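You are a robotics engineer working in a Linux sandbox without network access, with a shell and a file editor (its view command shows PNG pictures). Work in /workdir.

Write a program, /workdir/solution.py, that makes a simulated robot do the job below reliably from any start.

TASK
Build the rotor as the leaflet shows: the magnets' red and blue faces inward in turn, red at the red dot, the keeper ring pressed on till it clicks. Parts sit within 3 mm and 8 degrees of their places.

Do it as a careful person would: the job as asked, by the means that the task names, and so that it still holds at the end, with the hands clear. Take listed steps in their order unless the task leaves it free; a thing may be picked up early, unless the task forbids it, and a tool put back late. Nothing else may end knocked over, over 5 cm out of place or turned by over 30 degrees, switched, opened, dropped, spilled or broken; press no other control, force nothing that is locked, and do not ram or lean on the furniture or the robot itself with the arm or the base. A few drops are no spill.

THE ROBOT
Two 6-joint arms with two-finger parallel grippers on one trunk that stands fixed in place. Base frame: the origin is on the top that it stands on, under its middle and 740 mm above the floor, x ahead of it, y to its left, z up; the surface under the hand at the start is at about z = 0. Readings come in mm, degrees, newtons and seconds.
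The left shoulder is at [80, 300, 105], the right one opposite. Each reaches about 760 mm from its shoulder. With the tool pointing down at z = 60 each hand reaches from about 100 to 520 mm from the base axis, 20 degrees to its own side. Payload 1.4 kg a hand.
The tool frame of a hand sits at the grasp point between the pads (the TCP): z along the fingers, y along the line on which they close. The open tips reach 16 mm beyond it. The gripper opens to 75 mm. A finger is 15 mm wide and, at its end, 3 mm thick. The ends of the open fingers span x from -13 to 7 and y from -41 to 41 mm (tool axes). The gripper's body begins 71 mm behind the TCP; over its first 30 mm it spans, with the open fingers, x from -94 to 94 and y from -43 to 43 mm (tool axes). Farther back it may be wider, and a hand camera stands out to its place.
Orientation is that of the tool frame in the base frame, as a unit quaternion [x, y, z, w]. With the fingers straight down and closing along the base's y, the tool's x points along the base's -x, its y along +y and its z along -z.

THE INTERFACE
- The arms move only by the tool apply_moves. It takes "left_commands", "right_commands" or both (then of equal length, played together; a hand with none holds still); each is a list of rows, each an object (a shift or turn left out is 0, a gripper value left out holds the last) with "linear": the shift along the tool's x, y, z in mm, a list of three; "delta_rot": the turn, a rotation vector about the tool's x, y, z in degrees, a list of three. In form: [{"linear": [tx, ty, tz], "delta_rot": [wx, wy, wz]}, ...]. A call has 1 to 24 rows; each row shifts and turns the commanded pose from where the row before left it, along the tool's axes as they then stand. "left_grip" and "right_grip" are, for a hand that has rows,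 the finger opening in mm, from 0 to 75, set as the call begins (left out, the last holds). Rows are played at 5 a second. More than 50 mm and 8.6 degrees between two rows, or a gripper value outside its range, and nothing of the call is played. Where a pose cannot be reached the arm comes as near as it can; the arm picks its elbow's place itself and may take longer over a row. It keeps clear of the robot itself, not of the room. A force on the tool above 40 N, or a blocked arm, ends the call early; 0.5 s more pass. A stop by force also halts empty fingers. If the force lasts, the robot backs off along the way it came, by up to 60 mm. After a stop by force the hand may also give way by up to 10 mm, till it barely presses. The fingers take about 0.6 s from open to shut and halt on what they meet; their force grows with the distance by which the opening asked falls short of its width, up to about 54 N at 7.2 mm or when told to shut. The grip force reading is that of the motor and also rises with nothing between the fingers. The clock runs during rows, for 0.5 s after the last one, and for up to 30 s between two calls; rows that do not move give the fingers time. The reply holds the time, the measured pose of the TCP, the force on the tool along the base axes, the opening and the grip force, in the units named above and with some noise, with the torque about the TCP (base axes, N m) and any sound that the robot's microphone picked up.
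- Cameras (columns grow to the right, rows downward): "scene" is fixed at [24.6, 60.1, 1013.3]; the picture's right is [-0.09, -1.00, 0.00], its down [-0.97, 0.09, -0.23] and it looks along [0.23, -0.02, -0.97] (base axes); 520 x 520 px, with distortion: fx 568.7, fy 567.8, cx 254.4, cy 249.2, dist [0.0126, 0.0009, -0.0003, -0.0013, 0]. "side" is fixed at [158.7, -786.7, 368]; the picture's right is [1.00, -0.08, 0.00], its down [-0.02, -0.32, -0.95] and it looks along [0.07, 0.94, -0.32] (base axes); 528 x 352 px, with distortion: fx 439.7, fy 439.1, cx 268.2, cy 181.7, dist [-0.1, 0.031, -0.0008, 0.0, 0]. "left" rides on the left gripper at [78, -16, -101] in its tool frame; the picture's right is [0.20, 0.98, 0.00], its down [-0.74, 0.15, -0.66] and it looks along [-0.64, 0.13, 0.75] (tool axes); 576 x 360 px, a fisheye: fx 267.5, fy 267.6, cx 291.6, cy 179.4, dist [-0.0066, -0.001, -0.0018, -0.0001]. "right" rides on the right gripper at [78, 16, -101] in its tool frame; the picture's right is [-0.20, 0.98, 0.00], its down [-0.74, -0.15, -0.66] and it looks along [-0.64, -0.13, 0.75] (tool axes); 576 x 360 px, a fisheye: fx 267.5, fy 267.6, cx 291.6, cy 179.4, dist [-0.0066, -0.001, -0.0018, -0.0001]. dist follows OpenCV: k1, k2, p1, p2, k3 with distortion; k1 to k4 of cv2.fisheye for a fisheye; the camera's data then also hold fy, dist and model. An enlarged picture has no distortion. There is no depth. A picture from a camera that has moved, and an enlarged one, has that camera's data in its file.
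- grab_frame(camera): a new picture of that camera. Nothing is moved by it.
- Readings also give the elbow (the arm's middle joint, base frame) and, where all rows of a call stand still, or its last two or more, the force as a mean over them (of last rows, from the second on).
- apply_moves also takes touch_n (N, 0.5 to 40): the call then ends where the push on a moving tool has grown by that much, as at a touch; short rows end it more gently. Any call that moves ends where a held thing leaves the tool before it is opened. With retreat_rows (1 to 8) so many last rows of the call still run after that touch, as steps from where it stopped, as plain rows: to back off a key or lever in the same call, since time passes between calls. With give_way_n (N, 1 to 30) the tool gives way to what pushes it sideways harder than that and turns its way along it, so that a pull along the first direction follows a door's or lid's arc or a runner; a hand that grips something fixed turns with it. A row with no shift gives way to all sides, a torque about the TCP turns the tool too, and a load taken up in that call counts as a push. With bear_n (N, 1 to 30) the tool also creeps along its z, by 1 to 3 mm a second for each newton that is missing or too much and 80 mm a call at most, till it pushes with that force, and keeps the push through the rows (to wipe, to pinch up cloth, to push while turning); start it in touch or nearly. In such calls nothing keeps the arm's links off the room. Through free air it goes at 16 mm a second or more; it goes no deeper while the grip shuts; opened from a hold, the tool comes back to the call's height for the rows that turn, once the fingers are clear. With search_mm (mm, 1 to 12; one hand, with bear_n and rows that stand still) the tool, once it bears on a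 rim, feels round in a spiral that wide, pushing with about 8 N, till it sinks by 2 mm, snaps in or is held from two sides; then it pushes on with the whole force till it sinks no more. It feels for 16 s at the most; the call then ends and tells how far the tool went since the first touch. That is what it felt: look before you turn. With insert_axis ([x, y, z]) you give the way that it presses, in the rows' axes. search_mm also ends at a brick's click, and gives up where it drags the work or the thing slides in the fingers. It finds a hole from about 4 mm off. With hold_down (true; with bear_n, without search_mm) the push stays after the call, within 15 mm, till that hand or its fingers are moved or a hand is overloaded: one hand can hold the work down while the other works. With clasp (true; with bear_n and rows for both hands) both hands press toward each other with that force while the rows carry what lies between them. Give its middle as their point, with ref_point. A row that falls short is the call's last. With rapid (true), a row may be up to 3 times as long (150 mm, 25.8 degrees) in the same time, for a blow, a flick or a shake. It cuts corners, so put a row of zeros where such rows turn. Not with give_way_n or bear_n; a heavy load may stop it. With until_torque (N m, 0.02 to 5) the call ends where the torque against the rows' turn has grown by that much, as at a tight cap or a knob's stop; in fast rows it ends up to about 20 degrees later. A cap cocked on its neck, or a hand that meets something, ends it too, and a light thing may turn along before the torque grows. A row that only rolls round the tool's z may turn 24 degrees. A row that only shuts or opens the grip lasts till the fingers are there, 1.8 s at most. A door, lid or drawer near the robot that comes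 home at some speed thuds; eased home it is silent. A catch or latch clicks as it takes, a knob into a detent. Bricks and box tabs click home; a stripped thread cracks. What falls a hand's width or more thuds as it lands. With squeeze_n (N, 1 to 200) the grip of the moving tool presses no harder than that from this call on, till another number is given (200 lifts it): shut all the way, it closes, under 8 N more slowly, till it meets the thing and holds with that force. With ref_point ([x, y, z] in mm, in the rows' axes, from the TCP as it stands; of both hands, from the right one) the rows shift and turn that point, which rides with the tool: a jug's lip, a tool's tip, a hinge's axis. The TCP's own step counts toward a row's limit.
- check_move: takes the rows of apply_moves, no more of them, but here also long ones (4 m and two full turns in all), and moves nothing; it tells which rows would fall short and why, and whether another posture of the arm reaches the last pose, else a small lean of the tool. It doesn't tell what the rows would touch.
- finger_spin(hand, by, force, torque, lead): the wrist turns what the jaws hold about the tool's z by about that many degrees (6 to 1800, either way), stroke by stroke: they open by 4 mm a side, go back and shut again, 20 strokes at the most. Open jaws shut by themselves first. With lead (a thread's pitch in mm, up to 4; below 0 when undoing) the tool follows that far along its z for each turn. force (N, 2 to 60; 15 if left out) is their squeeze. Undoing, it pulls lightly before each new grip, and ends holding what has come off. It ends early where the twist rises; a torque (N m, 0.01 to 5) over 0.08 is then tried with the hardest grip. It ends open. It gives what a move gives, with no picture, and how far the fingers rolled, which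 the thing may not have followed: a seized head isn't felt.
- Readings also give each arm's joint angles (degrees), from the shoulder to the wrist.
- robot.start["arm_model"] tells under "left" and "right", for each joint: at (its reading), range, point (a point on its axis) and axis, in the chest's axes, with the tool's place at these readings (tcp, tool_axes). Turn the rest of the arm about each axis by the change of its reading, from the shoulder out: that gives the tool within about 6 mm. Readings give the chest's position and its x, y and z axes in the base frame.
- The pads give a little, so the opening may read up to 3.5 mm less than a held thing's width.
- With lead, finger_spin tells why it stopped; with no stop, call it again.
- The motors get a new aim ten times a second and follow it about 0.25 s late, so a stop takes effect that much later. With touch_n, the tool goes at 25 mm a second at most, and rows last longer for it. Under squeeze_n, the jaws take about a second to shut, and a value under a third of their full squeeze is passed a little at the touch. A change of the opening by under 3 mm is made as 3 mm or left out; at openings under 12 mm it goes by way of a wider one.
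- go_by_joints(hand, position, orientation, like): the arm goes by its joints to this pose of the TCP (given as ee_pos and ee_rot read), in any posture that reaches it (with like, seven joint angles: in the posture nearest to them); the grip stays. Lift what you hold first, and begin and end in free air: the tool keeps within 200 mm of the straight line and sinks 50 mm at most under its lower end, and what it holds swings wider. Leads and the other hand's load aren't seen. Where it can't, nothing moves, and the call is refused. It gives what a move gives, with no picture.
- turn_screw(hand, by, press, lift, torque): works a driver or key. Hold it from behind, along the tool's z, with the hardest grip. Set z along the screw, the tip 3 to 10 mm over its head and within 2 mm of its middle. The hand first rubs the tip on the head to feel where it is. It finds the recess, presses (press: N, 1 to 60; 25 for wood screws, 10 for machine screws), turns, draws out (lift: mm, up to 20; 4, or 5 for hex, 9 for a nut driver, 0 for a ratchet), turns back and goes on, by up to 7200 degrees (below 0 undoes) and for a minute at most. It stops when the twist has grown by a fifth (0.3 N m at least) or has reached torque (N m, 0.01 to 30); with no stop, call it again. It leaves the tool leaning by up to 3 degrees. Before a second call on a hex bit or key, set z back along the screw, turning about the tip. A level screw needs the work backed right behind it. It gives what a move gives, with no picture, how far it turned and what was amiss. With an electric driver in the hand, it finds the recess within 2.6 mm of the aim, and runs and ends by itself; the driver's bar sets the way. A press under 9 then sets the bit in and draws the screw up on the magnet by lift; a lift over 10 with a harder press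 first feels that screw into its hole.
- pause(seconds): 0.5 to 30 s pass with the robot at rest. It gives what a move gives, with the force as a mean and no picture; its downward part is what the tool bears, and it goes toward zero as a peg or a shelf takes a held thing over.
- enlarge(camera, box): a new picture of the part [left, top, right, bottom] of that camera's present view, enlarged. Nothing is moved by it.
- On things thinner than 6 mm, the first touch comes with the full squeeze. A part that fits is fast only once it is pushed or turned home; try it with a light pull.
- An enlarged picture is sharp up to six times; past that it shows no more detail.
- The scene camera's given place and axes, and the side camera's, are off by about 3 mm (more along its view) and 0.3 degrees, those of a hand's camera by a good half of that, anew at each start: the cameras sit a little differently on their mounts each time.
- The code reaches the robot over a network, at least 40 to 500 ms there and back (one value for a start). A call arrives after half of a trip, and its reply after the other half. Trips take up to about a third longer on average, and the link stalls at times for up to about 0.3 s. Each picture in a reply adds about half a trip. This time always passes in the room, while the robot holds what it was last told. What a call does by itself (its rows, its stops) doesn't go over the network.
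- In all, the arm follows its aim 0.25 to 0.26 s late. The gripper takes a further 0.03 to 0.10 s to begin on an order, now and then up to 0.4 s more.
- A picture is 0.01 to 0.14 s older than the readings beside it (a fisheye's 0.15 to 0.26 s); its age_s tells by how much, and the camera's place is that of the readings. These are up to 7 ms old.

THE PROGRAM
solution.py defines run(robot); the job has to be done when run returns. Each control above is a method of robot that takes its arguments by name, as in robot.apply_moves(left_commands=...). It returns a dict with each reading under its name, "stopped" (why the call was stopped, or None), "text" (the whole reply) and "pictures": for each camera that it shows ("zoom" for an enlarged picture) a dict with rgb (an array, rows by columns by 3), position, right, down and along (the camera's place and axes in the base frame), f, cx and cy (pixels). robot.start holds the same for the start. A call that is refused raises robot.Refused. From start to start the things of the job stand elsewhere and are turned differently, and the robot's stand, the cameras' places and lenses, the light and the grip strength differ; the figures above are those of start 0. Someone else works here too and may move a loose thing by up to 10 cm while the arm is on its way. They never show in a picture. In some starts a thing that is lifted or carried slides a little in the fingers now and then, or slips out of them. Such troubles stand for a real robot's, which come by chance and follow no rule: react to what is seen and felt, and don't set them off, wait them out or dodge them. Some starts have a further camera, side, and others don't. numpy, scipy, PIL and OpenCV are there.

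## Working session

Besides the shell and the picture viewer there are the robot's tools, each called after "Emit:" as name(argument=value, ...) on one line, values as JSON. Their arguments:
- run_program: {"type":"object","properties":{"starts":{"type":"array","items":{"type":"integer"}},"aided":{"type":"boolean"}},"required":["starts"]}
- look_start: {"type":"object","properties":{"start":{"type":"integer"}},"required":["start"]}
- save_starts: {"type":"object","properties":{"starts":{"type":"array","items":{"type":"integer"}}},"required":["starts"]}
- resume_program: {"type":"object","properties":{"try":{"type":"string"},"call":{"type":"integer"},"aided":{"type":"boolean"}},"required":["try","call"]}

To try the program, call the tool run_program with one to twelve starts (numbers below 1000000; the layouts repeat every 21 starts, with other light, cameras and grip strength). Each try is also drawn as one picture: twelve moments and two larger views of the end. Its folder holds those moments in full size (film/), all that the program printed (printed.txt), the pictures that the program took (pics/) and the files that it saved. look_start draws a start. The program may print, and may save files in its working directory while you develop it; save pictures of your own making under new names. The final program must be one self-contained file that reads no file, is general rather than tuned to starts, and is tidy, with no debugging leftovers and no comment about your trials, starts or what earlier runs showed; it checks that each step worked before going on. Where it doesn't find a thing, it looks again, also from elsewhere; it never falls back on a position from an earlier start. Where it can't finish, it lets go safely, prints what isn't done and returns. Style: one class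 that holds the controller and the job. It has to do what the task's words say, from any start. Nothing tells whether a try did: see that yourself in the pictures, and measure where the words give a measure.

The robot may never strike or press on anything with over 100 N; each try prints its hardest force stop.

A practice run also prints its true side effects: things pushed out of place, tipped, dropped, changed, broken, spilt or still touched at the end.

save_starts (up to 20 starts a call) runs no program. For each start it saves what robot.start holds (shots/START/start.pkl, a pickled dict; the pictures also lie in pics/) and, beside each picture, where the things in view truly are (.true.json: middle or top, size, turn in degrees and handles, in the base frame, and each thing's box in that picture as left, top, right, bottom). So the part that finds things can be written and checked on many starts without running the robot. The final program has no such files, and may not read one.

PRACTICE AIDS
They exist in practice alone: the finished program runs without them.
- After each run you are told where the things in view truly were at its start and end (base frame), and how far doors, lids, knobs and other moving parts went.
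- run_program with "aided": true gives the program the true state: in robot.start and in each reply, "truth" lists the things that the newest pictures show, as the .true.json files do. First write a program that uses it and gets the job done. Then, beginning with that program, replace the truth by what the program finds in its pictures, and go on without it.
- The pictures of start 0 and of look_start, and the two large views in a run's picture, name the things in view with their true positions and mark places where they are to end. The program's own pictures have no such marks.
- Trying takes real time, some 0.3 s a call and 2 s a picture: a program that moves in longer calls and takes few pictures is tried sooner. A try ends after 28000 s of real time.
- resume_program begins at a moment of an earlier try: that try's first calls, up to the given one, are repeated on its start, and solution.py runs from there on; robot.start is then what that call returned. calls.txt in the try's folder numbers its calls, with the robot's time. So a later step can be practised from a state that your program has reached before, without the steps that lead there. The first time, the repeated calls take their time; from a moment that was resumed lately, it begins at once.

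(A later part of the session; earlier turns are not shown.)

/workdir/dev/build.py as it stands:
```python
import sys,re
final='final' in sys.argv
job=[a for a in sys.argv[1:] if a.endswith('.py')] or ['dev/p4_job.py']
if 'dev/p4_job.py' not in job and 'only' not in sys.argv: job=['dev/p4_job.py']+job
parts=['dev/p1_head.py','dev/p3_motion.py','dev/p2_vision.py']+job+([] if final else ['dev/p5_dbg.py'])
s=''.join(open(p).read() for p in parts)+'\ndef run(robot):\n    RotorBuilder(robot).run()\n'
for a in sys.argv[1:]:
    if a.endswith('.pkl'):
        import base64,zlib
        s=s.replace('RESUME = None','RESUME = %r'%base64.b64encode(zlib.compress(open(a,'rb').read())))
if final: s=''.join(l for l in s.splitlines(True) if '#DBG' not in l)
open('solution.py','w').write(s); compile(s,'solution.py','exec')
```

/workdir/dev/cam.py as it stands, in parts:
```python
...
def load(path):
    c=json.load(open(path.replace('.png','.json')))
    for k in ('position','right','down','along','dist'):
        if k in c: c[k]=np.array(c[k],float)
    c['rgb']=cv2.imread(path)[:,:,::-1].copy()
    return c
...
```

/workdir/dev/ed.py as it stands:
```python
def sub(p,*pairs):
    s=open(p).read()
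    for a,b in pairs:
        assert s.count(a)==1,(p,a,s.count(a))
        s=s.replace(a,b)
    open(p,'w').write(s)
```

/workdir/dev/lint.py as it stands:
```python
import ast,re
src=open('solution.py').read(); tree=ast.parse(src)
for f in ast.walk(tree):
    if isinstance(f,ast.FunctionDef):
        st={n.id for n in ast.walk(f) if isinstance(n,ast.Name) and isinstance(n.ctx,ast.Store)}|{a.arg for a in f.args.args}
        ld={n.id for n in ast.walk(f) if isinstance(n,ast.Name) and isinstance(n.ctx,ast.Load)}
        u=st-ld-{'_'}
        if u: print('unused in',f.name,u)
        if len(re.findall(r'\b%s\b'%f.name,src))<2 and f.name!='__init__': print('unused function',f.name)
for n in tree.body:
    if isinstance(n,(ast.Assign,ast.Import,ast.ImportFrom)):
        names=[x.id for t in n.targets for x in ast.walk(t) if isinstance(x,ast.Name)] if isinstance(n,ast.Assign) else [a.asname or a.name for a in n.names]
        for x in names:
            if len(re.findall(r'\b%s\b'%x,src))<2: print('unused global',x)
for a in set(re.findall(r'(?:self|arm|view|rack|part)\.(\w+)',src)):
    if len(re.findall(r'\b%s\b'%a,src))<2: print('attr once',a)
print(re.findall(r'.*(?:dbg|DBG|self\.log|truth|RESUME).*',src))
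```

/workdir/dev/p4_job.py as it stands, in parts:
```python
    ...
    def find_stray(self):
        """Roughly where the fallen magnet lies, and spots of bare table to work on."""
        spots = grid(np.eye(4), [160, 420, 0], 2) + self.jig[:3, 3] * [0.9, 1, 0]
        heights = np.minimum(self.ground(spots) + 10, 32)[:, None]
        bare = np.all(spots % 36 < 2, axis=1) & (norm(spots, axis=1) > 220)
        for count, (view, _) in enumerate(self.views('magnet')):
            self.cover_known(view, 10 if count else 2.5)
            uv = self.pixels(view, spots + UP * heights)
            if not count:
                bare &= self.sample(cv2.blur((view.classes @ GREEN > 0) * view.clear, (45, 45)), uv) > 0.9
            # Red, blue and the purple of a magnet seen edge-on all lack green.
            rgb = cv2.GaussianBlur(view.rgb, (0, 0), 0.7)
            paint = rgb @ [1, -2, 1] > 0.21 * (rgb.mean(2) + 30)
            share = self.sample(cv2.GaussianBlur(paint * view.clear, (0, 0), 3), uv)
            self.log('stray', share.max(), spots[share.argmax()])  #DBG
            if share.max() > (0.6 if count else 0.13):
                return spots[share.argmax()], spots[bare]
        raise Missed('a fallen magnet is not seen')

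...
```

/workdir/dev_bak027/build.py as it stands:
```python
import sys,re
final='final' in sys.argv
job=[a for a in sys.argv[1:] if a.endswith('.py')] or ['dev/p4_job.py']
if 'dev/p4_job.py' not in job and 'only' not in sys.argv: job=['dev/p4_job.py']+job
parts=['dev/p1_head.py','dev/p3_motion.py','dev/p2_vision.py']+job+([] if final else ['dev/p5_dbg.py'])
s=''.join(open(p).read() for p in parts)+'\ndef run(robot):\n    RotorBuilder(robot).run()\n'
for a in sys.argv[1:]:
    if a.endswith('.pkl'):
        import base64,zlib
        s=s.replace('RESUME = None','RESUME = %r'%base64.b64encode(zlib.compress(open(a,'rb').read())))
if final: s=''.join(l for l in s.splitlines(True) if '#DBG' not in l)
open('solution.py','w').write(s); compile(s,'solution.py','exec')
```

Emit:
run_program(starts=[2,6,11,15], aided=true)

```text
start 2: the program ran to its end; ended at 252 s after 145 calls; force stops 0; side effects: none; picture: runs/028_start2/film.png
truly, at the start (base frame, mm): steel rotor ring middle [396.0, 283.0, 15.0], turned 35.0 degrees; rotor magnet middle [235.0, 335.0, 20.0], turned -90.0 degrees; rotor magnet middle [235.0, 295.0, 20.0], turned -90.0 degrees; rotor magnet middle [235.0, 255.0, 20.0], turned 90.0 degrees; rotor magnet middle [235.0, 215.0, 20.0], turned -90.0 degrees; rotor magnet middle [235.0, 175.0, 20.0], turned 90.0 degrees; rotor magnet middle [235.0, -115.0, 20.0], turned 90.0 degrees; rotor magnet middle [235.0, -155.0, 20.0], turned 90.0 degrees; rotor magnet middle [235.0, -195.0, 20.0], turned -90.0 degrees; rotor magnet middle [235.0, -235.0, 20.0], turned 90.0 degrees; rotor magnet middle [235.0, -275.0, 20.0], turned -90.0 degrees; keeper ring middle [381.0, -209.0, 6.0], turned -125.0 degrees; leaflet middle [611.0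, 14.0, 133.0], turned -92.0 degrees
truly, at the end (base frame, mm): steel rotor ring middle [320.0, 30.0, 25.0], turned 57.0 degrees; rotor magnet middle [235.0, 335.0, 20.0], turned -90.0 degrees; rotor magnet middle [235.0, 295.0, 20.0], turned -90.0 degrees; rotor magnet middle [235.0, 255.0, 20.0], turned 90.0 degrees; rotor magnet middle [235.0, 215.0, 20.0], turned -90.0 degrees; rotor magnet middle [235.0, 175.0, 20.0], turned 90.0 degrees; rotor magnet middle [235.0, -115.0, 20.0], turned 90.0 degrees; rotor magnet middle [235.0, -155.0, 20.0], turned 90.0 degrees; rotor magnet middle [235.0, -195.0, 20.0], turned -90.0 degrees; rotor magnet middle [368.0, 30.0, 25.0], turned -90.0 degrees; rotor magnet middle [235.0, -275.0, 20.0], turned -90.0 degrees; keeper ring middle [321.0, 30.0, 41.0], turned -117.0 degrees
Mounted.

start 6: the program ran to its end; ended at 216 s after 115 calls; force stops 0; side effects: none; picture: runs/028_start6/film.png
truly, at the start (base frame, mm): steel rotor ring middle [414.0, 278.0, 15.0], turned -96.0 degrees; rotor magnet middle [235.0, 385.0, 20.0], turned -90.0 degrees; rotor magnet middle [235.0, 345.0, 20.0], turned -90.0 degrees; rotor magnet middle [235.0, 305.0, 20.0], turned 90.0 degrees; rotor magnet middle [235.0, 265.0, 20.0], turned -90.0 degrees; rotor magnet middle [235.0, 225.0, 20.0], turned 90.0 degrees; rotor magnet middle [235.0, -65.0, 20.0], turned 90.0 degrees; rotor magnet middle [235.0, -105.0, 20.0], turned 90.0 degrees; rotor magnet middle [235.0, -145.0, 20.0], turned -90.0 degrees; rotor magnet middle [235.0, -185.0, 20.0], turned 90.0 degrees; rotor magnet middle [235.0, -225.0, 20.0], turned -90.0 degrees; keeper ring middle [459.0, -154.0, 6.0], turned -60.0 degrees; leaflet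 middle [644.0, 189.0, 133.0], turned -89.0 degrees
truly, at the end (base frame, mm): steel rotor ring middle [320.0, 80.0, 25.0], turned -136.0 degrees; rotor magnet middle [235.0, 385.0, 20.0], turned -90.0 degrees; rotor magnet middle [235.0, 345.0, 20.0], turned -90.0 degrees; rotor magnet middle [235.0, 305.0, 20.0], turned 90.0 degrees; rotor magnet middle [235.0, 265.0, 20.0], turned -90.0 degrees; rotor magnet middle [368.0, 80.0, 25.0], turned -90.0 degrees; rotor magnet middle [235.0, -65.0, 20.0], turned 90.0 degrees; rotor magnet middle [235.0, -105.0, 20.0], turned 90.0 degrees; rotor magnet middle [235.0, -145.0, 20.0], turned -90.0 degrees; rotor magnet middle [235.0, -185.0, 20.0], turned 90.0 degrees; rotor magnet middle [235.0, -225.0, 20.0], turned -90.0 degrees; keeper ring middle [320.0, 81.0, 41.0], turned -9.0 degrees; long axle middle [235.0, -915.0, 101.0], turned -90.0 degrees
Mounted.

start 11: the program ran to its end; ended at 263 s after 171 calls; force stops 0; side effects: none; picture: runs/028_start11/film.png
truly, at the start (base frame, mm): steel rotor ring middle [369.0, 199.0, 15.0], turned 82.0 degrees; rotor magnet middle [235.0, 335.0, 20.0], turned -90.0 degrees; rotor magnet middle [235.0, 295.0, 20.0], turned -90.0 degrees; rotor magnet middle [235.0, 255.0, 20.0], turned 90.0 degrees; rotor magnet middle [235.0, 215.0, 20.0], turned -90.0 degrees; rotor magnet middle [235.0, 175.0, 20.0], turned 90.0 degrees; rotor magnet middle [235.0, -115.0, 20.0], turned 90.0 degrees; rotor magnet middle [235.0, -155.0, 20.0], turned 90.0 degrees; rotor magnet middle [235.0, -195.0, 20.0], turned -90.0 degrees; rotor magnet middle [235.0, -235.0, 20.0], turned 90.0 degrees; rotor magnet middle [235.0, -275.0, 20.0], turned -90.0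 degrees; keeper ring middle [413.0, -166.0, 6.0], turned -135.0 degrees; leaflet middle [648.0, -45.0, 133.0], turned -87.0 degrees
truly, at the end (base frame, mm): steel rotor ring middle [320.0, 30.0, 25.0], turned 92.0 degrees; rotor magnet middle [235.0, 335.0, 20.0], turned -90.0 degrees; rotor magnet middle [235.0, 295.0, 20.0], turned -90.0 degrees; rotor magnet middle [235.0, 255.0, 20.0], turned 90.0 degrees; rotor magnet middle [367.0, 30.0, 25.0], turned -90.0 degrees; rotor magnet middle [235.0, 175.0, 20.0], turned 90.0 degrees; rotor magnet middle [235.0, -115.0, 20.0], turned 90.0 degrees; rotor magnet middle [235.0, -155.0, 20.0], turned 90.0 degrees; rotor magnet middle [235.0, -195.0, 20.0], turned -90.0 degrees; rotor magnet middle [235.0, -235.0, 20.0], turned 90.0 degrees; rotor magnet middle [235.0, -275.0, 20.0], turned -90.0 degrees; keeper ring middle [321.0, 30.0, 41.0], turned 159.0 degrees
Mounted.

start 15: the program ran to its end; ended at 221 s after 147 calls; force stops 0; side effects: none; picture: runs/028_start15/film.png
truly, at the start (base frame, mm): steel rotor ring middle [399.0, 268.0, 15.0], turned -145.0 degrees; rotor magnet middle [235.0, 335.0, 20.0], turned -90.0 degrees; rotor magnet middle [235.0, 295.0, 20.0], turned -90.0 degrees; rotor magnet middle [235.0, 255.0, 20.0], turned 90.0 degrees; rotor magnet middle [235.0, 215.0, 20.0], turned -90.0 degrees; rotor magnet middle [235.0, 175.0, 20.0], turned 90.0 degrees; rotor magnet middle [235.0, -115.0, 20.0], turned 90.0 degrees; rotor magnet middle [235.0, -155.0, 20.0], turned 90.0 degrees; rotor magnet middle [235.0, -195.0, 20.0], turned -90.0 degrees; rotor magnet middle [235.0, -235.0, 20.0], turned 90.0 degrees; rotor magnet middle [235.0, -275.0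, 20.0], turned -90.0 degrees; keeper ring middle [393.0, -158.0, 6.0], turned -50.0 degrees; leaflet middle [628.0, -1.0, 133.0], turned -84.0 degrees
truly, at the end (base frame, mm): steel rotor ring middle [320.0, 30.0, 25.0], turned -166.0 degrees; rotor magnet middle [235.0, 335.0, 20.0], turned -90.0 degrees; rotor magnet middle [235.0, 295.0, 20.0], turned -90.0 degrees; rotor magnet middle [235.0, 255.0, 20.0], turned 90.0 degrees; rotor magnet middle [367.0, 30.0, 25.0], turned -90.0 degrees; rotor magnet middle [235.0, 175.0, 20.0], turned 90.0 degrees; rotor magnet middle [235.0, -115.0, 20.0], turned 90.0 degrees; rotor magnet middle [235.0, -155.0, 20.0], turned 90.0 degrees; rotor magnet middle [235.0, -195.0, 20.0], turned -90.0 degrees; rotor magnet middle [235.0, -235.0, 20.0], turned 90.0 degrees; rotor magnet middle [235.0, -275.0, 20.0], turned -90.0 degrees; keeper ring middle [320.0, 30.0, 41.0], turned -45.0 degrees
Mounted.
```

```bash
cd /workdir && python3 - <<'E'
exec(open('dev/ed.py').read())
sub('dev/p4_job.py',("+ self.jig[:3, 3] * [0.9, 1, 0]","+ self.jig[:3, 3] - [30, 0, 0]"))
E
python3 dev/build.py final && python3 dev/lint.py && cp solution.py final_029.py && md5sum solution.py && grep -n "open(\|pickle\|import " solution.py; grep -n "#" solution.py | grep -v -- "-----" | cut -c1-150; tail -32 solution.py
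```

```text
[]
f35d1973ef3aedc79214d99887546c15  solution.py
8:from itertools import product
9:from operator import itemgetter
10:from types import SimpleNamespace
12:import cv2
13:import numpy as np
14:from scipy.ndimage import gaussian_filter1d
15:from scipy.optimize import linear_sum_assignment
16:from scipy.spatial.transform import Rotation
21:FRICTION = np.array([0.3, 0.9, 0.45, 0.55, 0.55, 0.45])  # how far each joint trails its aim, at first guess
23:TIP = np.array([0.0, 0.0, 16.0])  # middle of the fingertips in the tool frame
25:# The parts. Radii of the ten-sided hub are measured to its flats.
33:MAGNET_HALF = np.array([2.5, 12.0, 15.0])  # its x points out of the red face
36:ORDER = (0, 2, 4, 6, 8, 1, 3, 5, 7, 9)  # the pockets as the leaflet fills them; 0 is at the red dot
38:CLEAR = 72.0  # fingertip height at which a held part passes over everything
39:MAGNET_GRIP = 6.5  # how far the fingertips reach down on it
42:PRESS_R = 48.5  # where the fingertips press on the keeper
44:PLAY = 15.0  # how much wider than a fallen magnet the fingers open
45:SLANT = 38.0  # the lean at which a flat magnet is taken; a quarter turn from there stands it up
47:# Colour changes met on crossing an edge outward, and the colour classes of pixels.
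54:GREEN, WHITE, RED, BLUE, WOOD, YELLOW, GROUND = np.eye(7)  # GROUND: whatever cannot be the steel ring
163:            mount_fix=np.eye(4),  # how the camera truly sits, as told by the fingers in its picture
164:            offset=np.zeros(6),  # true joint angles less the read ones
165:            offsets={},  # the same as last measured at each fixed part
166:            friction=FRICTION.copy(), lead=np.zeros(6),  # how far each joint trails, and which way it last went
167:            bias=np.zeros(6),  # what the aim needs beyond friction, as for a load
168:            load=None,  # where the held part was taken, and the tool's frame there
169:            parked=False, adrift=False)  # whether a stop has left the aim uncertain
715:            # Fallen onto the grey jig, the ring still shows as what has changed since the start.
896:            # A finger widens toward its back, so the middle of its hold lies behind its tip.
904:            # On the jig the ring's inner finger has to come down at a pocket, between the ribs.
1212:            # Red, blue and the purple of a magnet seen edge-on all lack green.
1289:        # Held by its faces, it is set down askew, so that it falls flat.
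    def persist(self, step, *arguments):
        """Does a step; after a miss lets go and does it again."""
        for _ in range(6):
            try:
                return step(*arguments)
            except (Missed, self.robot.Refused) as miss:
                reason = str(miss)
                self.let_go()
        raise Missed(reason)

    def run(self):
        try:
            for arm in self.arms.values():
                self.calibrate_camera(arm)
            self.persist(self.find_jig)
            for side in (1, -1):
                self.persist(self.find_rack, side)
            for hand in ('right', 'left'):
                self.persist(self.meet_jig, self.arms[hand])
            self.persist(self.mount, RING)
            self.ring_on = True
            self.persist(self.plan_magnets)
            for pocket in ORDER:
                self.persist(self.fit_magnet, pocket)
            self.persist(self.fit_keeper)
            print('The rotor is built.')
        except Missed as reason:
            print(f'Not done, with {len(self.filled)} of {POLES} magnets seated and the keeper not fast: {reason}.')
        self.park(*self.arms.values())

def run(robot):
    RotorBuilder(robot).run()
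```

Emit:
run_program(starts=[20,49,50,51,52,53,55,56,57,58,59,60])

```text
start 20: the program ran to its end; ended at 594 s after 411 calls; force stops 0; side effects: none; picture: runs/029_start20/film.png
truly, at the start (base frame, mm): steel rotor ring middle [423.0, 237.0, 15.0], turned -161.0 degrees; rotor magnet middle [235.0, 335.0, 20.0], turned -90.0 degrees; rotor magnet middle [235.0, 295.0, 20.0], turned -90.0 degrees; rotor magnet middle [235.0, 255.0, 20.0], turned 90.0 degrees; rotor magnet middle [235.0, 215.0, 20.0], turned -90.0 degrees; rotor magnet middle [235.0, 175.0, 20.0], turned 90.0 degrees; rotor magnet middle [235.0, -115.0, 20.0], turned 90.0 degrees; rotor magnet middle [235.0, -155.0, 20.0], turned 90.0 degrees; rotor magnet middle [235.0, -195.0, 20.0], turned -90.0 degrees; rotor magnet middle [235.0, -235.0, 20.0], turned 90.0 degrees; rotor magnet middle [235.0, -275.0, 20.0], turned -90.0 degrees; keeper ring middle [400.0, -209.0, 6.0], turned 75.0 degrees; leaflet middle [652.0, 43.0, 133.0], turned -95.0 degrees
truly, at the end (base frame, mm): steel rotor ring middle [320.0, 30.0, 25.0], turned 165.0 degrees; rotor magnet middle [306.0, 75.0, 25.0], turned -162.0 degrees; rotor magnet middle [335.0, -15.0, 25.0], turned -161.0 degrees; rotor magnet middle [282.0, 58.0, 25.0], turned 54.0 degrees; rotor magnet middle [367.0, 30.0, 25.0], turned -89.0 degrees; rotor magnet middle [335.0, 75.0, 25.0], turned -18.0 degrees; rotor magnet middle [358.0, 2.0, 25.0], turned 54.0 degrees; rotor magnet middle [305.0, -14.0, 25.0], turned -18.0 degrees; rotor magnet middle [272.0, 30.0, 25.0], turned -90.0 degrees; rotor magnet middle [358.0, 58.0, 25.0], turned 126.0 degrees; rotor magnet middle [281.0, 2.0, 25.0], turned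 127.0 degrees; keeper ring middle [320.0, 30.0, 40.0], turned 93.0 degrees
The rotor is built.

start 49: the program ran to its end; ended at 541 s after 387 calls; force stops 0; side effects: none; picture: runs/029_start49/film.png
truly, at the start (base frame, mm): steel rotor ring middle [405.0, 254.0, 15.0], turned -159.0 degrees; rotor magnet middle [235.0, 335.0, 20.0], turned -90.0 degrees; rotor magnet middle [235.0, 295.0, 20.0], turned -90.0 degrees; rotor magnet middle [235.0, 255.0, 20.0], turned 90.0 degrees; rotor magnet middle [235.0, 215.0, 20.0], turned -90.0 degrees; rotor magnet middle [235.0, 175.0, 20.0], turned 90.0 degrees; rotor magnet middle [235.0, -115.0, 20.0], turned 90.0 degrees; rotor magnet middle [235.0, -155.0, 20.0], turned 90.0 degrees; rotor magnet middle [235.0, -195.0, 20.0], turned -90.0 degrees; rotor magnet middle [235.0, -235.0, 20.0], turned 90.0 degrees; rotor magnet middle [235.0, -275.0, 20.0], turned -90.0 degrees; keeper ring middle [393.0, -185.0, 6.0], turned 82.0 degrees; leaflet middle [637.0, 61.0, 133.0], turned -79.0 degrees
truly, at the end (base frame, mm): steel rotor ring middle [320.0, 30.0, 25.0], turned 166.0 degrees; rotor magnet middle [358.0, 58.0, 25.0], turned 126.0 degrees; rotor magnet middle [305.0, 75.0, 25.0], turned -162.0 degrees; rotor magnet middle [334.0, 75.0, 25.0], turned -18.0 degrees; rotor magnet middle [367.0, 30.0, 25.0], turned -90.0 degrees; rotor magnet middle [282.0, 58.0, 25.0], turned 56.0 degrees; rotor magnet middle [358.0, 2.0, 25.0], turned 54.0 degrees; rotor magnet middle [306.0, -15.0, 25.0], turned -17.0 degrees; rotor magnet middle [273.0, 30.0, 25.0], turned -90.0 degrees; rotor magnet middle [282.0, 2.0, 25.0], turned 127.0 degrees; rotor magnet middle [334.0, -15.0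, 25.0], turned -162.0 degrees; keeper ring middle [320.0, 30.0, 40.0], turned 98.0 degrees
The rotor is built.

start 50: the program ran to its end; ended at 554 s after 411 calls; force stops 0; side effects: none; picture: runs/029_start50/film.png
truly, at the start (base frame, mm): steel rotor ring middle [388.0, 207.0, 15.0], turned 104.0 degrees; rotor magnet middle [235.0, 285.0, 20.0], turned -90.0 degrees; rotor magnet middle [235.0, 245.0, 20.0], turned -90.0 degrees; rotor magnet middle [235.0, 205.0, 20.0], turned 90.0 degrees; rotor magnet middle [235.0, 165.0, 20.0], turned -90.0 degrees; rotor magnet middle [235.0, 125.0, 20.0], turned 90.0 degrees; rotor magnet middle [235.0, -165.0, 20.0], turned 90.0 degrees; rotor magnet middle [235.0, -205.0, 20.0], turned 90.0 degrees; rotor magnet middle [235.0, -245.0, 20.0], turned -90.0 degrees; rotor magnet middle [235.0, -285.0, 20.0], turned 90.0 degrees; rotor magnet middle [235.0, -325.0, 20.0], turned -90.0 degrees; keeper ring middle [356.0, -275.0, 6.0], turned 137.0 degrees; leaflet middle [577.0, -160.0, 133.0], turned -91.0 degrees
truly, at the end (base frame, mm): steel rotor ring middle [320.0, -20.0, 25.0], turned 77.0 degrees; rotor magnet middle [305.0, 25.0, 25.0], turned -162.0 degrees; rotor magnet middle [334.0, -65.0, 25.0], turned -163.0 degrees; rotor magnet middle [281.0, -48.0, 25.0], turned 126.0 degrees; rotor magnet middle [334.0, 25.0, 25.0], turned -18.0 degrees; rotor magnet middle [282.0, 8.0, 25.0], turned 54.0 degrees; rotor magnet middle [358.0, -48.0, 25.0], turned 54.0 degrees; rotor magnet middle [306.0, -65.0, 25.0], turned -18.0 degrees; rotor magnet middle [273.0, -20.0, 25.0], turned -90.0 degrees; rotor magnet middle [358.0, 8.0, 25.0], turned 126.0 degrees; rotor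 magnet middle [367.0, -20.0, 25.0], turned -90.0 degrees; keeper ring middle [320.0, -20.0, 40.0], turned 167.0 degrees
The rotor is built.

start 51: the program ran to its end; ended at 488 s after 373 calls; force stops 0; side effects: none; picture: runs/029_start51/film.png
truly, at the start (base frame, mm): steel rotor ring middle [366.0, 214.0, 15.0], turned 46.0 degrees; rotor magnet middle [235.0, 335.0, 20.0], turned -90.0 degrees; rotor magnet middle [235.0, 295.0, 20.0], turned -90.0 degrees; rotor magnet middle [235.0, 255.0, 20.0], turned 90.0 degrees; rotor magnet middle [235.0, 215.0, 20.0], turned -90.0 degrees; rotor magnet middle [235.0, 175.0, 20.0], turned 90.0 degrees; rotor magnet middle [235.0, -115.0, 20.0], turned 90.0 degrees; rotor magnet middle [235.0, -155.0, 20.0], turned 90.0 degrees; rotor magnet middle [235.0, -195.0, 20.0], turned -90.0 degrees; rotor magnet middle [235.0, -235.0, 20.0], turned 90.0 degrees; rotor magnet middle [235.0, -275.0, 20.0], turned -90.0 degrees; keeper ring middle [405.0, -187.0, 6.0], turned -60.0 degrees; leaflet middle [615.0, -102.0, 133.0], turned -91.0 degrees
truly, at the end (base frame, mm): steel rotor ring middle [320.0, 30.0, 25.0], turned 17.0 degrees; rotor magnet middle [358.0, 58.0, 25.0], turned 126.0 degrees; rotor magnet middle [305.0, 75.0, 25.0], turned -162.0 degrees; rotor magnet middle [335.0, 75.0, 25.0], turned -18.0 degrees; rotor magnet middle [367.0, 30.0, 25.0], turned -90.0 degrees; rotor magnet middle [282.0, 57.0, 25.0], turned 54.0 degrees; rotor magnet middle [358.0, 2.0, 25.0], turned 54.0 degrees; rotor magnet middle [305.0, -15.0, 25.0], turned -18.0 degrees; rotor magnet middle [273.0, 30.0, 25.0], turned -90.0 degrees; rotor magnet middle [282.0, 2.0, 25.0], turned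 126.0 degrees; rotor magnet middle [335.0, -14.0, 25.0], turned -162.0 degrees; keeper ring middle [320.0, 30.0, 40.0], turned -44.0 degrees
The rotor is built.

start 52: the program ran to its end; ended at 505 s after 406 calls; force stops 0; side effects: none; picture: runs/029_start52/film.png
truly, at the start (base frame, mm): steel rotor ring middle [357.0, 211.0, 15.0], turned 132.0 degrees; rotor magnet middle [235.0, 335.0, 20.0], turned -90.0 degrees; rotor magnet middle [235.0, 295.0, 20.0], turned -90.0 degrees; rotor magnet middle [235.0, 255.0, 20.0], turned 90.0 degrees; rotor magnet middle [235.0, 215.0, 20.0], turned -90.0 degrees; rotor magnet middle [235.0, 175.0, 20.0], turned 90.0 degrees; rotor magnet middle [235.0, -115.0, 20.0], turned 90.0 degrees; rotor magnet middle [235.0, -155.0, 20.0], turned 90.0 degrees; rotor magnet middle [235.0, -195.0, 20.0], turned -90.0 degrees; rotor magnet middle [235.0, -235.0, 20.0], turned 90.0 degrees; rotor magnet middle [235.0, -275.0, 20.0], turned -90.0 degrees; keeper ring middle [372.0, -178.0, 6.0], turned 133.0 degrees; leaflet middle [642.0, 12.0, 133.0], turned -86.0 degrees
truly, at the end (base frame, mm): steel rotor ring middle [320.0, 30.0, 25.0], turned 107.0 degrees; rotor magnet middle [358.0, 57.0, 25.0], turned 126.0 degrees; rotor magnet middle [305.0, 75.0, 25.0], turned -162.0 degrees; rotor magnet middle [334.0, 75.0, 25.0], turned -17.0 degrees; rotor magnet middle [367.0, 30.0, 25.0], turned -89.0 degrees; rotor magnet middle [282.0, 58.0, 25.0], turned 55.0 degrees; rotor magnet middle [358.0, 2.0, 25.0], turned 54.0 degrees; rotor magnet middle [305.0, -15.0, 25.0], turned -18.0 degrees; rotor magnet middle [281.0, 2.0, 25.0], turned 127.0 degrees; rotor magnet middle [335.0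, -15.0, 25.0], turned -161.0 degrees; keeper ring middle [320.0, 30.0, 40.0], turned 146.0 degrees
The rotor is built.

start 53: the program ran to its end; ended at 665 s after 410 calls; force stops 0; side effects: none; picture: runs/029_start53/film.png
truly, at the start (base frame, mm): steel rotor ring middle [369.0, 199.0, 15.0], turned 82.0 degrees; rotor magnet middle [235.0, 335.0, 20.0], turned -90.0 degrees; rotor magnet middle [235.0, 295.0, 20.0], turned -90.0 degrees; rotor magnet middle [235.0, 255.0, 20.0], turned 90.0 degrees; rotor magnet middle [235.0, 215.0, 20.0], turned -90.0 degrees; rotor magnet middle [235.0, 175.0, 20.0], turned 90.0 degrees; rotor magnet middle [235.0, -115.0, 20.0], turned 90.0 degrees; rotor magnet middle [235.0, -155.0, 20.0], turned 90.0 degrees; rotor magnet middle [235.0, -195.0, 20.0], turned -90.0 degrees; rotor magnet middle [235.0, -235.0, 20.0], turned 90.0 degrees; rotor magnet middle [235.0, -275.0, 20.0], turned -90.0 degrees; keeper ring middle [413.0, -166.0, 6.0], turned -135.0 degrees; leaflet middle [648.0, -45.0, 133.0], turned -87.0 degrees
truly, at the end (base frame, mm): steel rotor ring middle [320.0, 30.0, 25.0], turned 54.0 degrees; rotor magnet middle [305.0, 75.0, 25.0], turned -161.0 degrees; rotor magnet middle [358.0, 2.0, 25.0], turned 54.0 degrees; rotor magnet middle [334.0, 75.0, 25.0], turned -18.0 degrees; rotor magnet middle [367.0, 30.0, 25.0], turned -90.0 degrees; rotor magnet middle [282.0, 57.0, 25.0], turned 54.0 degrees; rotor magnet middle [282.0, 2.0, 25.0], turned 126.0 degrees; rotor magnet middle [306.0, -15.0, 25.0], turned -17.0 degrees; rotor magnet middle [272.0, 30.0, 25.0], turned -90.0 degrees; rotor magnet middle [335.0, -14.0, 25.0], turned -162.0 degrees; rotor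 magnet middle [358.0, 57.0, 25.0], turned 126.0 degrees; keeper ring middle [320.0, 30.0, 40.0], turned -121.0 degrees
The rotor is built.

start 55: the program ran to its end; ended at 510 s after 417 calls; force stops 0; side effects: none; picture: runs/029_start55/film.png
truly, at the start (base frame, mm): steel rotor ring middle [412.0, 272.0, 15.0], turned 107.0 degrees; rotor magnet middle [235.0, 335.0, 20.0], turned -90.0 degrees; rotor magnet middle [235.0, 295.0, 20.0], turned -90.0 degrees; rotor magnet middle [235.0, 255.0, 20.0], turned 90.0 degrees; rotor magnet middle [235.0, 215.0, 20.0], turned -90.0 degrees; rotor magnet middle [235.0, 175.0, 20.0], turned 90.0 degrees; rotor magnet middle [235.0, -115.0, 20.0], turned 90.0 degrees; rotor magnet middle [235.0, -155.0, 20.0], turned 90.0 degrees; rotor magnet middle [235.0, -195.0, 20.0], turned -90.0 degrees; rotor magnet middle [235.0, -235.0, 20.0], turned 90.0 degrees; rotor magnet middle [235.0, -275.0, 20.0], turned -90.0 degrees; keeper ring middle [406.0, -172.0, 6.0], turned 68.0 degrees; leaflet middle [620.0, -57.0, 133.0], turned -93.0 degrees
truly, at the end (base frame, mm): steel rotor ring middle [320.0, 30.0, 25.0], turned 70.0 degrees; rotor magnet middle [358.0, 57.0, 25.0], turned 126.0 degrees; rotor magnet middle [305.0, 75.0, 25.0], turned -161.0 degrees; rotor magnet middle [334.0, 75.0, 25.0], turned -17.0 degrees; rotor magnet middle [367.0, 30.0, 25.0], turned -89.0 degrees; rotor magnet middle [282.0, 58.0, 25.0], turned 54.0 degrees; rotor magnet middle [359.0, 2.0, 25.0], turned 55.0 degrees; rotor magnet middle [305.0, -15.0, 25.0], turned -18.0 degrees; rotor magnet middle [273.0, 30.0, 25.0], turned -90.0 degrees; rotor magnet middle [281.0, 2.0, 25.0], turned 126.0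 degrees; rotor magnet middle [335.0, -15.0, 25.0], turned -162.0 degrees; keeper ring middle [320.0, 30.0, 40.0], turned 82.0 degrees; long axle middle [235.0, -965.0, 101.0], turned -90.0 degrees
The rotor is built.

start 56: the program ran to its end; ended at 512 s after 382 calls; force stops 0; side effects: none; picture: runs/029_start56/film.png
truly, at the start (base frame, mm): steel rotor ring middle [379.0, 267.0, 15.0], turned -133.0 degrees; rotor magnet middle [235.0, 335.0, 20.0], turned -90.0 degrees; rotor magnet middle [235.0, 295.0, 20.0], turned -90.0 degrees; rotor magnet middle [235.0, 255.0, 20.0], turned 90.0 degrees; rotor magnet middle [235.0, 215.0, 20.0], turned -90.0 degrees; rotor magnet middle [235.0, 175.0, 20.0], turned 90.0 degrees; rotor magnet middle [235.0, -115.0, 20.0], turned 90.0 degrees; rotor magnet middle [235.0, -155.0, 20.0], turned 90.0 degrees; rotor magnet middle [235.0, -195.0, 20.0], turned -90.0 degrees; rotor magnet middle [235.0, -235.0, 20.0], turned 90.0 degrees; rotor magnet middle [235.0, -275.0, 20.0], turned -90.0 degrees; keeper ring middle [387.0, -170.0, 6.0], turned -154.0 degrees; leaflet middle [628.0, -91.0, 133.0], turned -87.0 degrees
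truly, at the end (base frame, mm): steel rotor ring middle [320.0, 30.0, 25.0], turned -170.0 degrees; rotor magnet middle [358.0, 58.0, 25.0], turned 127.0 degrees; rotor magnet middle [306.0, 75.0, 25.0], turned -162.0 degrees; rotor magnet middle [282.0, 58.0, 25.0], turned 54.0 degrees; rotor magnet middle [334.0, 75.0, 25.0], turned -17.0 degrees; rotor magnet middle [367.0, 30.0, 25.0], turned -90.0 degrees; rotor magnet middle [358.0, 2.0, 25.0], turned 55.0 degrees; rotor magnet middle [305.0, -15.0, 25.0], turned -18.0 degrees; rotor magnet middle [273.0, 30.0, 25.0], turned -90.0 degrees; rotor magnet middle [282.0, 2.0, 25.0], turned 126.0 degrees; rotor magnet middle [334.0, -15.0, 25.0], turned -162.0 degrees; keeper ring middle [320.0, 30.0, 40.0], turned -140.0 degrees
The rotor is built.

start 57: the program ran to its end; ended at 612 s after 386 calls; force stops 0; side effects: none; picture: runs/029_start57/film.png
truly, at the start (base frame, mm): steel rotor ring middle [399.0, 268.0, 15.0], turned -145.0 degrees; rotor magnet middle [235.0, 335.0, 20.0], turned -90.0 degrees; rotor magnet middle [235.0, 295.0, 20.0], turned -90.0 degrees; rotor magnet middle [235.0, 255.0, 20.0], turned 90.0 degrees; rotor magnet middle [235.0, 215.0, 20.0], turned -90.0 degrees; rotor magnet middle [235.0, 175.0, 20.0], turned 90.0 degrees; rotor magnet middle [235.0, -115.0, 20.0], turned 90.0 degrees; rotor magnet middle [235.0, -155.0, 20.0], turned 90.0 degrees; rotor magnet middle [235.0, -195.0, 20.0], turned -90.0 degrees; rotor magnet middle [235.0, -235.0, 20.0], turned 90.0 degrees; rotor magnet middle [235.0, -275.0, 20.0], turned -90.0 degrees; keeper ring middle [393.0, -158.0, 6.0], turned -50.0 degrees; leaflet middle [628.0, -1.0, 133.0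], turned -84.0 degrees
truly, at the end (base frame, mm): steel rotor ring middle [320.0, 30.0, 25.0], turned 179.0 degrees; rotor magnet middle [358.0, 57.0, 25.0], turned 126.0 degrees; rotor magnet middle [335.0, 75.0, 25.0], turned -18.0 degrees; rotor magnet middle [367.0, 30.0, 25.0], turned -90.0 degrees; rotor magnet middle [282.0, 58.0, 25.0], turned 54.0 degrees; rotor magnet middle [358.0, 2.0, 25.0], turned 54.0 degrees; rotor magnet middle [306.0, -15.0, 25.0], turned -18.0 degrees; rotor magnet middle [273.0, 30.0, 25.0], turned -89.0 degrees; rotor magnet middle [282.0, 2.0, 25.0], turned 127.0 degrees; rotor magnet middle [334.0, -15.0, 25.0], turned -162.0 degrees; keeper ring middle [320.0, 30.0, 40.0], turned -36.0 degrees; long axle middle [235.0, -965.0, 101.0], turned -90.0 degrees
The rotor is built.

start 58: the program ran to its end; ended at 611 s after 414 calls; force stops 0; side effects: none; picture: runs/029_start58/film.png
truly, at the start (base frame, mm): steel rotor ring middle [379.0, 251.0, 15.0], turned -97.0 degrees; rotor magnet middle [235.0, 335.0, 20.0], turned -90.0 degrees; rotor magnet middle [235.0, 295.0, 20.0], turned -90.0 degrees; rotor magnet middle [235.0, 255.0, 20.0], turned 90.0 degrees; rotor magnet middle [235.0, 215.0, 20.0], turned -90.0 degrees; rotor magnet middle [235.0, 175.0, 20.0], turned 90.0 degrees; rotor magnet middle [235.0, -115.0, 20.0], turned 90.0 degrees; rotor magnet middle [235.0, -155.0, 20.0], turned 90.0 degrees; rotor magnet middle [235.0, -195.0, 20.0], turned -90.0 degrees; rotor magnet middle [235.0, -235.0, 20.0], turned 90.0 degrees; rotor magnet middle [235.0, -275.0, 20.0], turned -90.0 degrees; keeper ring middle [350.0, -258.0, 6.0], turned 123.0 degrees; leaflet middle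 [618.0, -4.0, 133.0], turned -102.0 degrees
truly, at the end (base frame, mm): steel rotor ring middle [320.0, 30.0, 25.0], turned -131.0 degrees; rotor magnet middle [358.0, 58.0, 25.0], turned 126.0 degrees; rotor magnet middle [358.0, 2.0, 25.0], turned 54.0 degrees; rotor magnet middle [335.0, 75.0, 25.0], turned -17.0 degrees; rotor magnet middle [305.0, 75.0, 25.0], turned -163.0 degrees; rotor magnet middle [282.0, 58.0, 25.0], turned 54.0 degrees; rotor magnet middle [282.0, 2.0, 25.0], turned 126.0 degrees; rotor magnet middle [306.0, -15.0, 25.0], turned -18.0 degrees; rotor magnet middle [273.0, 30.0, 25.0], turned -90.0 degrees; rotor magnet middle [367.0, 30.0, 25.0], turned -91.0 degrees; rotor magnet middle [334.0, -15.0, 25.0], turned -162.0 degrees; keeper ring middle [320.0, 30.0, 40.0], turned 121.0 degrees
The rotor is built.

start 59: the program ran to its end; ended at 617 s after 392 calls; force stops 0; side effects: none; picture: runs/029_start59/film.png
truly, at the start (base frame, mm): steel rotor ring middle [404.0, 231.0, 15.0], turned 33.0 degrees; rotor magnet middle [235.0, 335.0, 20.0], turned -90.0 degrees; rotor magnet middle [235.0, 295.0, 20.0], turned -90.0 degrees; rotor magnet middle [235.0, 255.0, 20.0], turned 90.0 degrees; rotor magnet middle [235.0, 215.0, 20.0], turned -90.0 degrees; rotor magnet middle [235.0, 175.0, 20.0], turned 90.0 degrees; rotor magnet middle [235.0, -115.0, 20.0], turned 90.0 degrees; rotor magnet middle [235.0, -155.0, 20.0], turned 90.0 degrees; rotor magnet middle [235.0, -195.0, 20.0], turned -90.0 degrees; rotor magnet middle [235.0, -235.0, 20.0], turned 90.0 degrees; rotor magnet middle [235.0, -275.0, 20.0], turned -90.0 degrees; keeper ring middle [388.0, -226.0, 6.0], turned 26.0 degrees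; leaflet middle [651.0, -15.0, 133.0], turned -97.0 degrees
truly, at the end (base frame, mm): steel rotor ring middle [320.0, 30.0, 25.0], turned 3.0 degrees; rotor magnet middle [305.0, 75.0, 25.0], turned -162.0 degrees; rotor magnet middle [358.0, 58.0, 25.0], turned 126.0 degrees; rotor magnet middle [335.0, 75.0, 25.0], turned -18.0 degrees; rotor magnet middle [367.0, 30.0, 25.0], turned -90.0 degrees; rotor magnet middle [282.0, 57.0, 25.0], turned 54.0 degrees; rotor magnet middle [359.0, 2.0, 25.0], turned 54.0 degrees; rotor magnet middle [305.0, -15.0, 25.0], turned -19.0 degrees; rotor magnet middle [335.0, -15.0, 25.0], turned -162.0 degrees; rotor magnet middle [282.0, 2.0, 25.0], turned 126.0 degrees; keeper ring middle [320.0, 30.0, 40.0], turned 50.0 degrees; long axle middle [235.0, -965.0, 101.0], turned -90.0 degrees
The rotor is built.

start 60: the program ran to its end; ended at 540 s after 392 calls; force stops 0; side effects: none; picture: runs/029_start60/film.png
truly, at the start (base frame, mm): steel rotor ring middle [407.0, 242.0, 15.0], turned -79.0 degrees; rotor magnet middle [235.0, 335.0, 20.0], turned -90.0 degrees; rotor magnet middle [235.0, 295.0, 20.0], turned -90.0 degrees; rotor magnet middle [235.0, 255.0, 20.0], turned 90.0 degrees; rotor magnet middle [235.0, 215.0, 20.0], turned -90.0 degrees; rotor magnet middle [235.0, 175.0, 20.0], turned 90.0 degrees; rotor magnet middle [235.0, -115.0, 20.0], turned 90.0 degrees; rotor magnet middle [235.0, -155.0, 20.0], turned 90.0 degrees; rotor magnet middle [235.0, -195.0, 20.0], turned -90.0 degrees; rotor magnet middle [235.0, -235.0, 20.0], turned 90.0 degrees; rotor magnet middle [235.0, -275.0, 20.0], turned -90.0 degrees; keeper ring middle [387.0, -160.0, 6.0], turned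 98.0 degrees; leaflet middle [625.0, -75.0, 133.0], turned -79.0 degrees
truly, at the end (base frame, mm): steel rotor ring middle [320.0, 30.0, 25.0], turned -112.0 degrees; rotor magnet middle [358.0, 2.0, 25.0], turned 54.0 degrees; rotor magnet middle [334.0, 75.0, 25.0], turned -18.0 degrees; rotor magnet middle [367.0, 30.0, 25.0], turned -90.0 degrees; rotor magnet middle [281.0, 2.0, 25.0], turned 126.0 degrees; rotor magnet middle [305.0, -15.0, 25.0], turned -18.0 degrees; rotor magnet middle [272.0, 30.0, 25.0], turned -89.0 degrees; rotor magnet middle [335.0, -15.0, 25.0], turned -162.0 degrees; rotor magnet middle [358.0, 58.0, 25.0], turned 126.0 degrees; keeper ring middle [320.0, 30.0, 40.0], turned 109.0 degrees
The rotor is built.
```

```bash
cd /workdir && python3 - <<'E'
import cv2,glob,json,numpy as np,re
tiles=[]
for s in (20,49,50,51,52,53,55,56,57,58,59,60):
    fs=sorted(glob.glob(f'runs/029_start{s}/pics/*_scene.png'))
    f=fs[-1]; im=cv2.imread(f); j=json.load(open(f[:-3]+'json'))
    p=np.array([320,-20 if s==50 else 30,35.])-j['position']
    x,y,z=p@j['right'],p@j['down'],p@j['along']; fx=j.get('f',j.get('fx'))
    u,v=int(j['cx']+fx*x/z),int(j['cy']+fx*y/z)
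    t=cv2.resize(im[v-44:v+44,u-44:u+44],(352,352),interpolation=cv2.INTER_CUBIC)
    cv2.putText(t,'%d (%d scene pics)'%(s,len(fs)),(4,20),0,0.7,(0,255,255),2); tiles.append(t)
cv2.imwrite('dev/m.png',np.vstack([np.hstack(tiles[i:i+4]) for i in (0,4,8)]))
E
head -c 900 runs/029_start20/calls.txt; echo; cat runs/029_start20/printed.txt; ls runs/029_start20 runs/029_start20/film
```

```text
1 2.8 s apply_moves
2 3.0 s grab_frame
3 3.8 s enlarge
4 4.2 s grab_frame
5 5.4 s enlarge
6 5.9 s grab_frame
7 7.1 s enlarge
8 11.7 s apply_moves
9 11.9 s grab_frame
10 16.6 s apply_moves
11 20.8 s apply_moves
12 21.0 s grab_frame
13 25.4 s apply_moves
14 25.7 s grab_frame
15 28.4 s go_by_joints
16 33.6 s apply_moves
17 33.9 s grab_frame
18 36.1 s apply_moves
19 36.4 s grab_frame
20 38.9 s apply_moves
21 41.1 s apply_moves
22 43.9 s apply_moves
23 45.3 s apply_moves
24 46.6 s apply_moves
25 48.0 s apply_moves
26 50.2 s apply_moves
27 50.5 s grab_frame
28 52.2 s apply_moves
29 53.4 s apply_moves
30 54.6 s apply_moves
31 54.8 s grab_frame
32 56.2 s apply_moves
33 57.5 s apply_moves
34 58.6 s apply_moves
35 58.9 s grab_frame
36 60.2 s apply_moves
37 60.4 s grab_frame
38 63.4 s apply_moves
39 64.6 s apply_moves
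40 66.3 s apply_moves
41 68.3 s apply_moves
42 68.5 s grab_frame
43 77.3 s apply_
The rotor is built.
runs/029_start20:
calls.txt
film
film.png
pics
printed.txt
solution.py

runs/029_start20/film:
00_0s.png
01_12s.png
02_50s.png
03_77s.png
04_116s.png
05_147s.png
06_208s.png
07_261s.png
08_365s.png
09_451s.png
10_561s.png
11_594s.png
```

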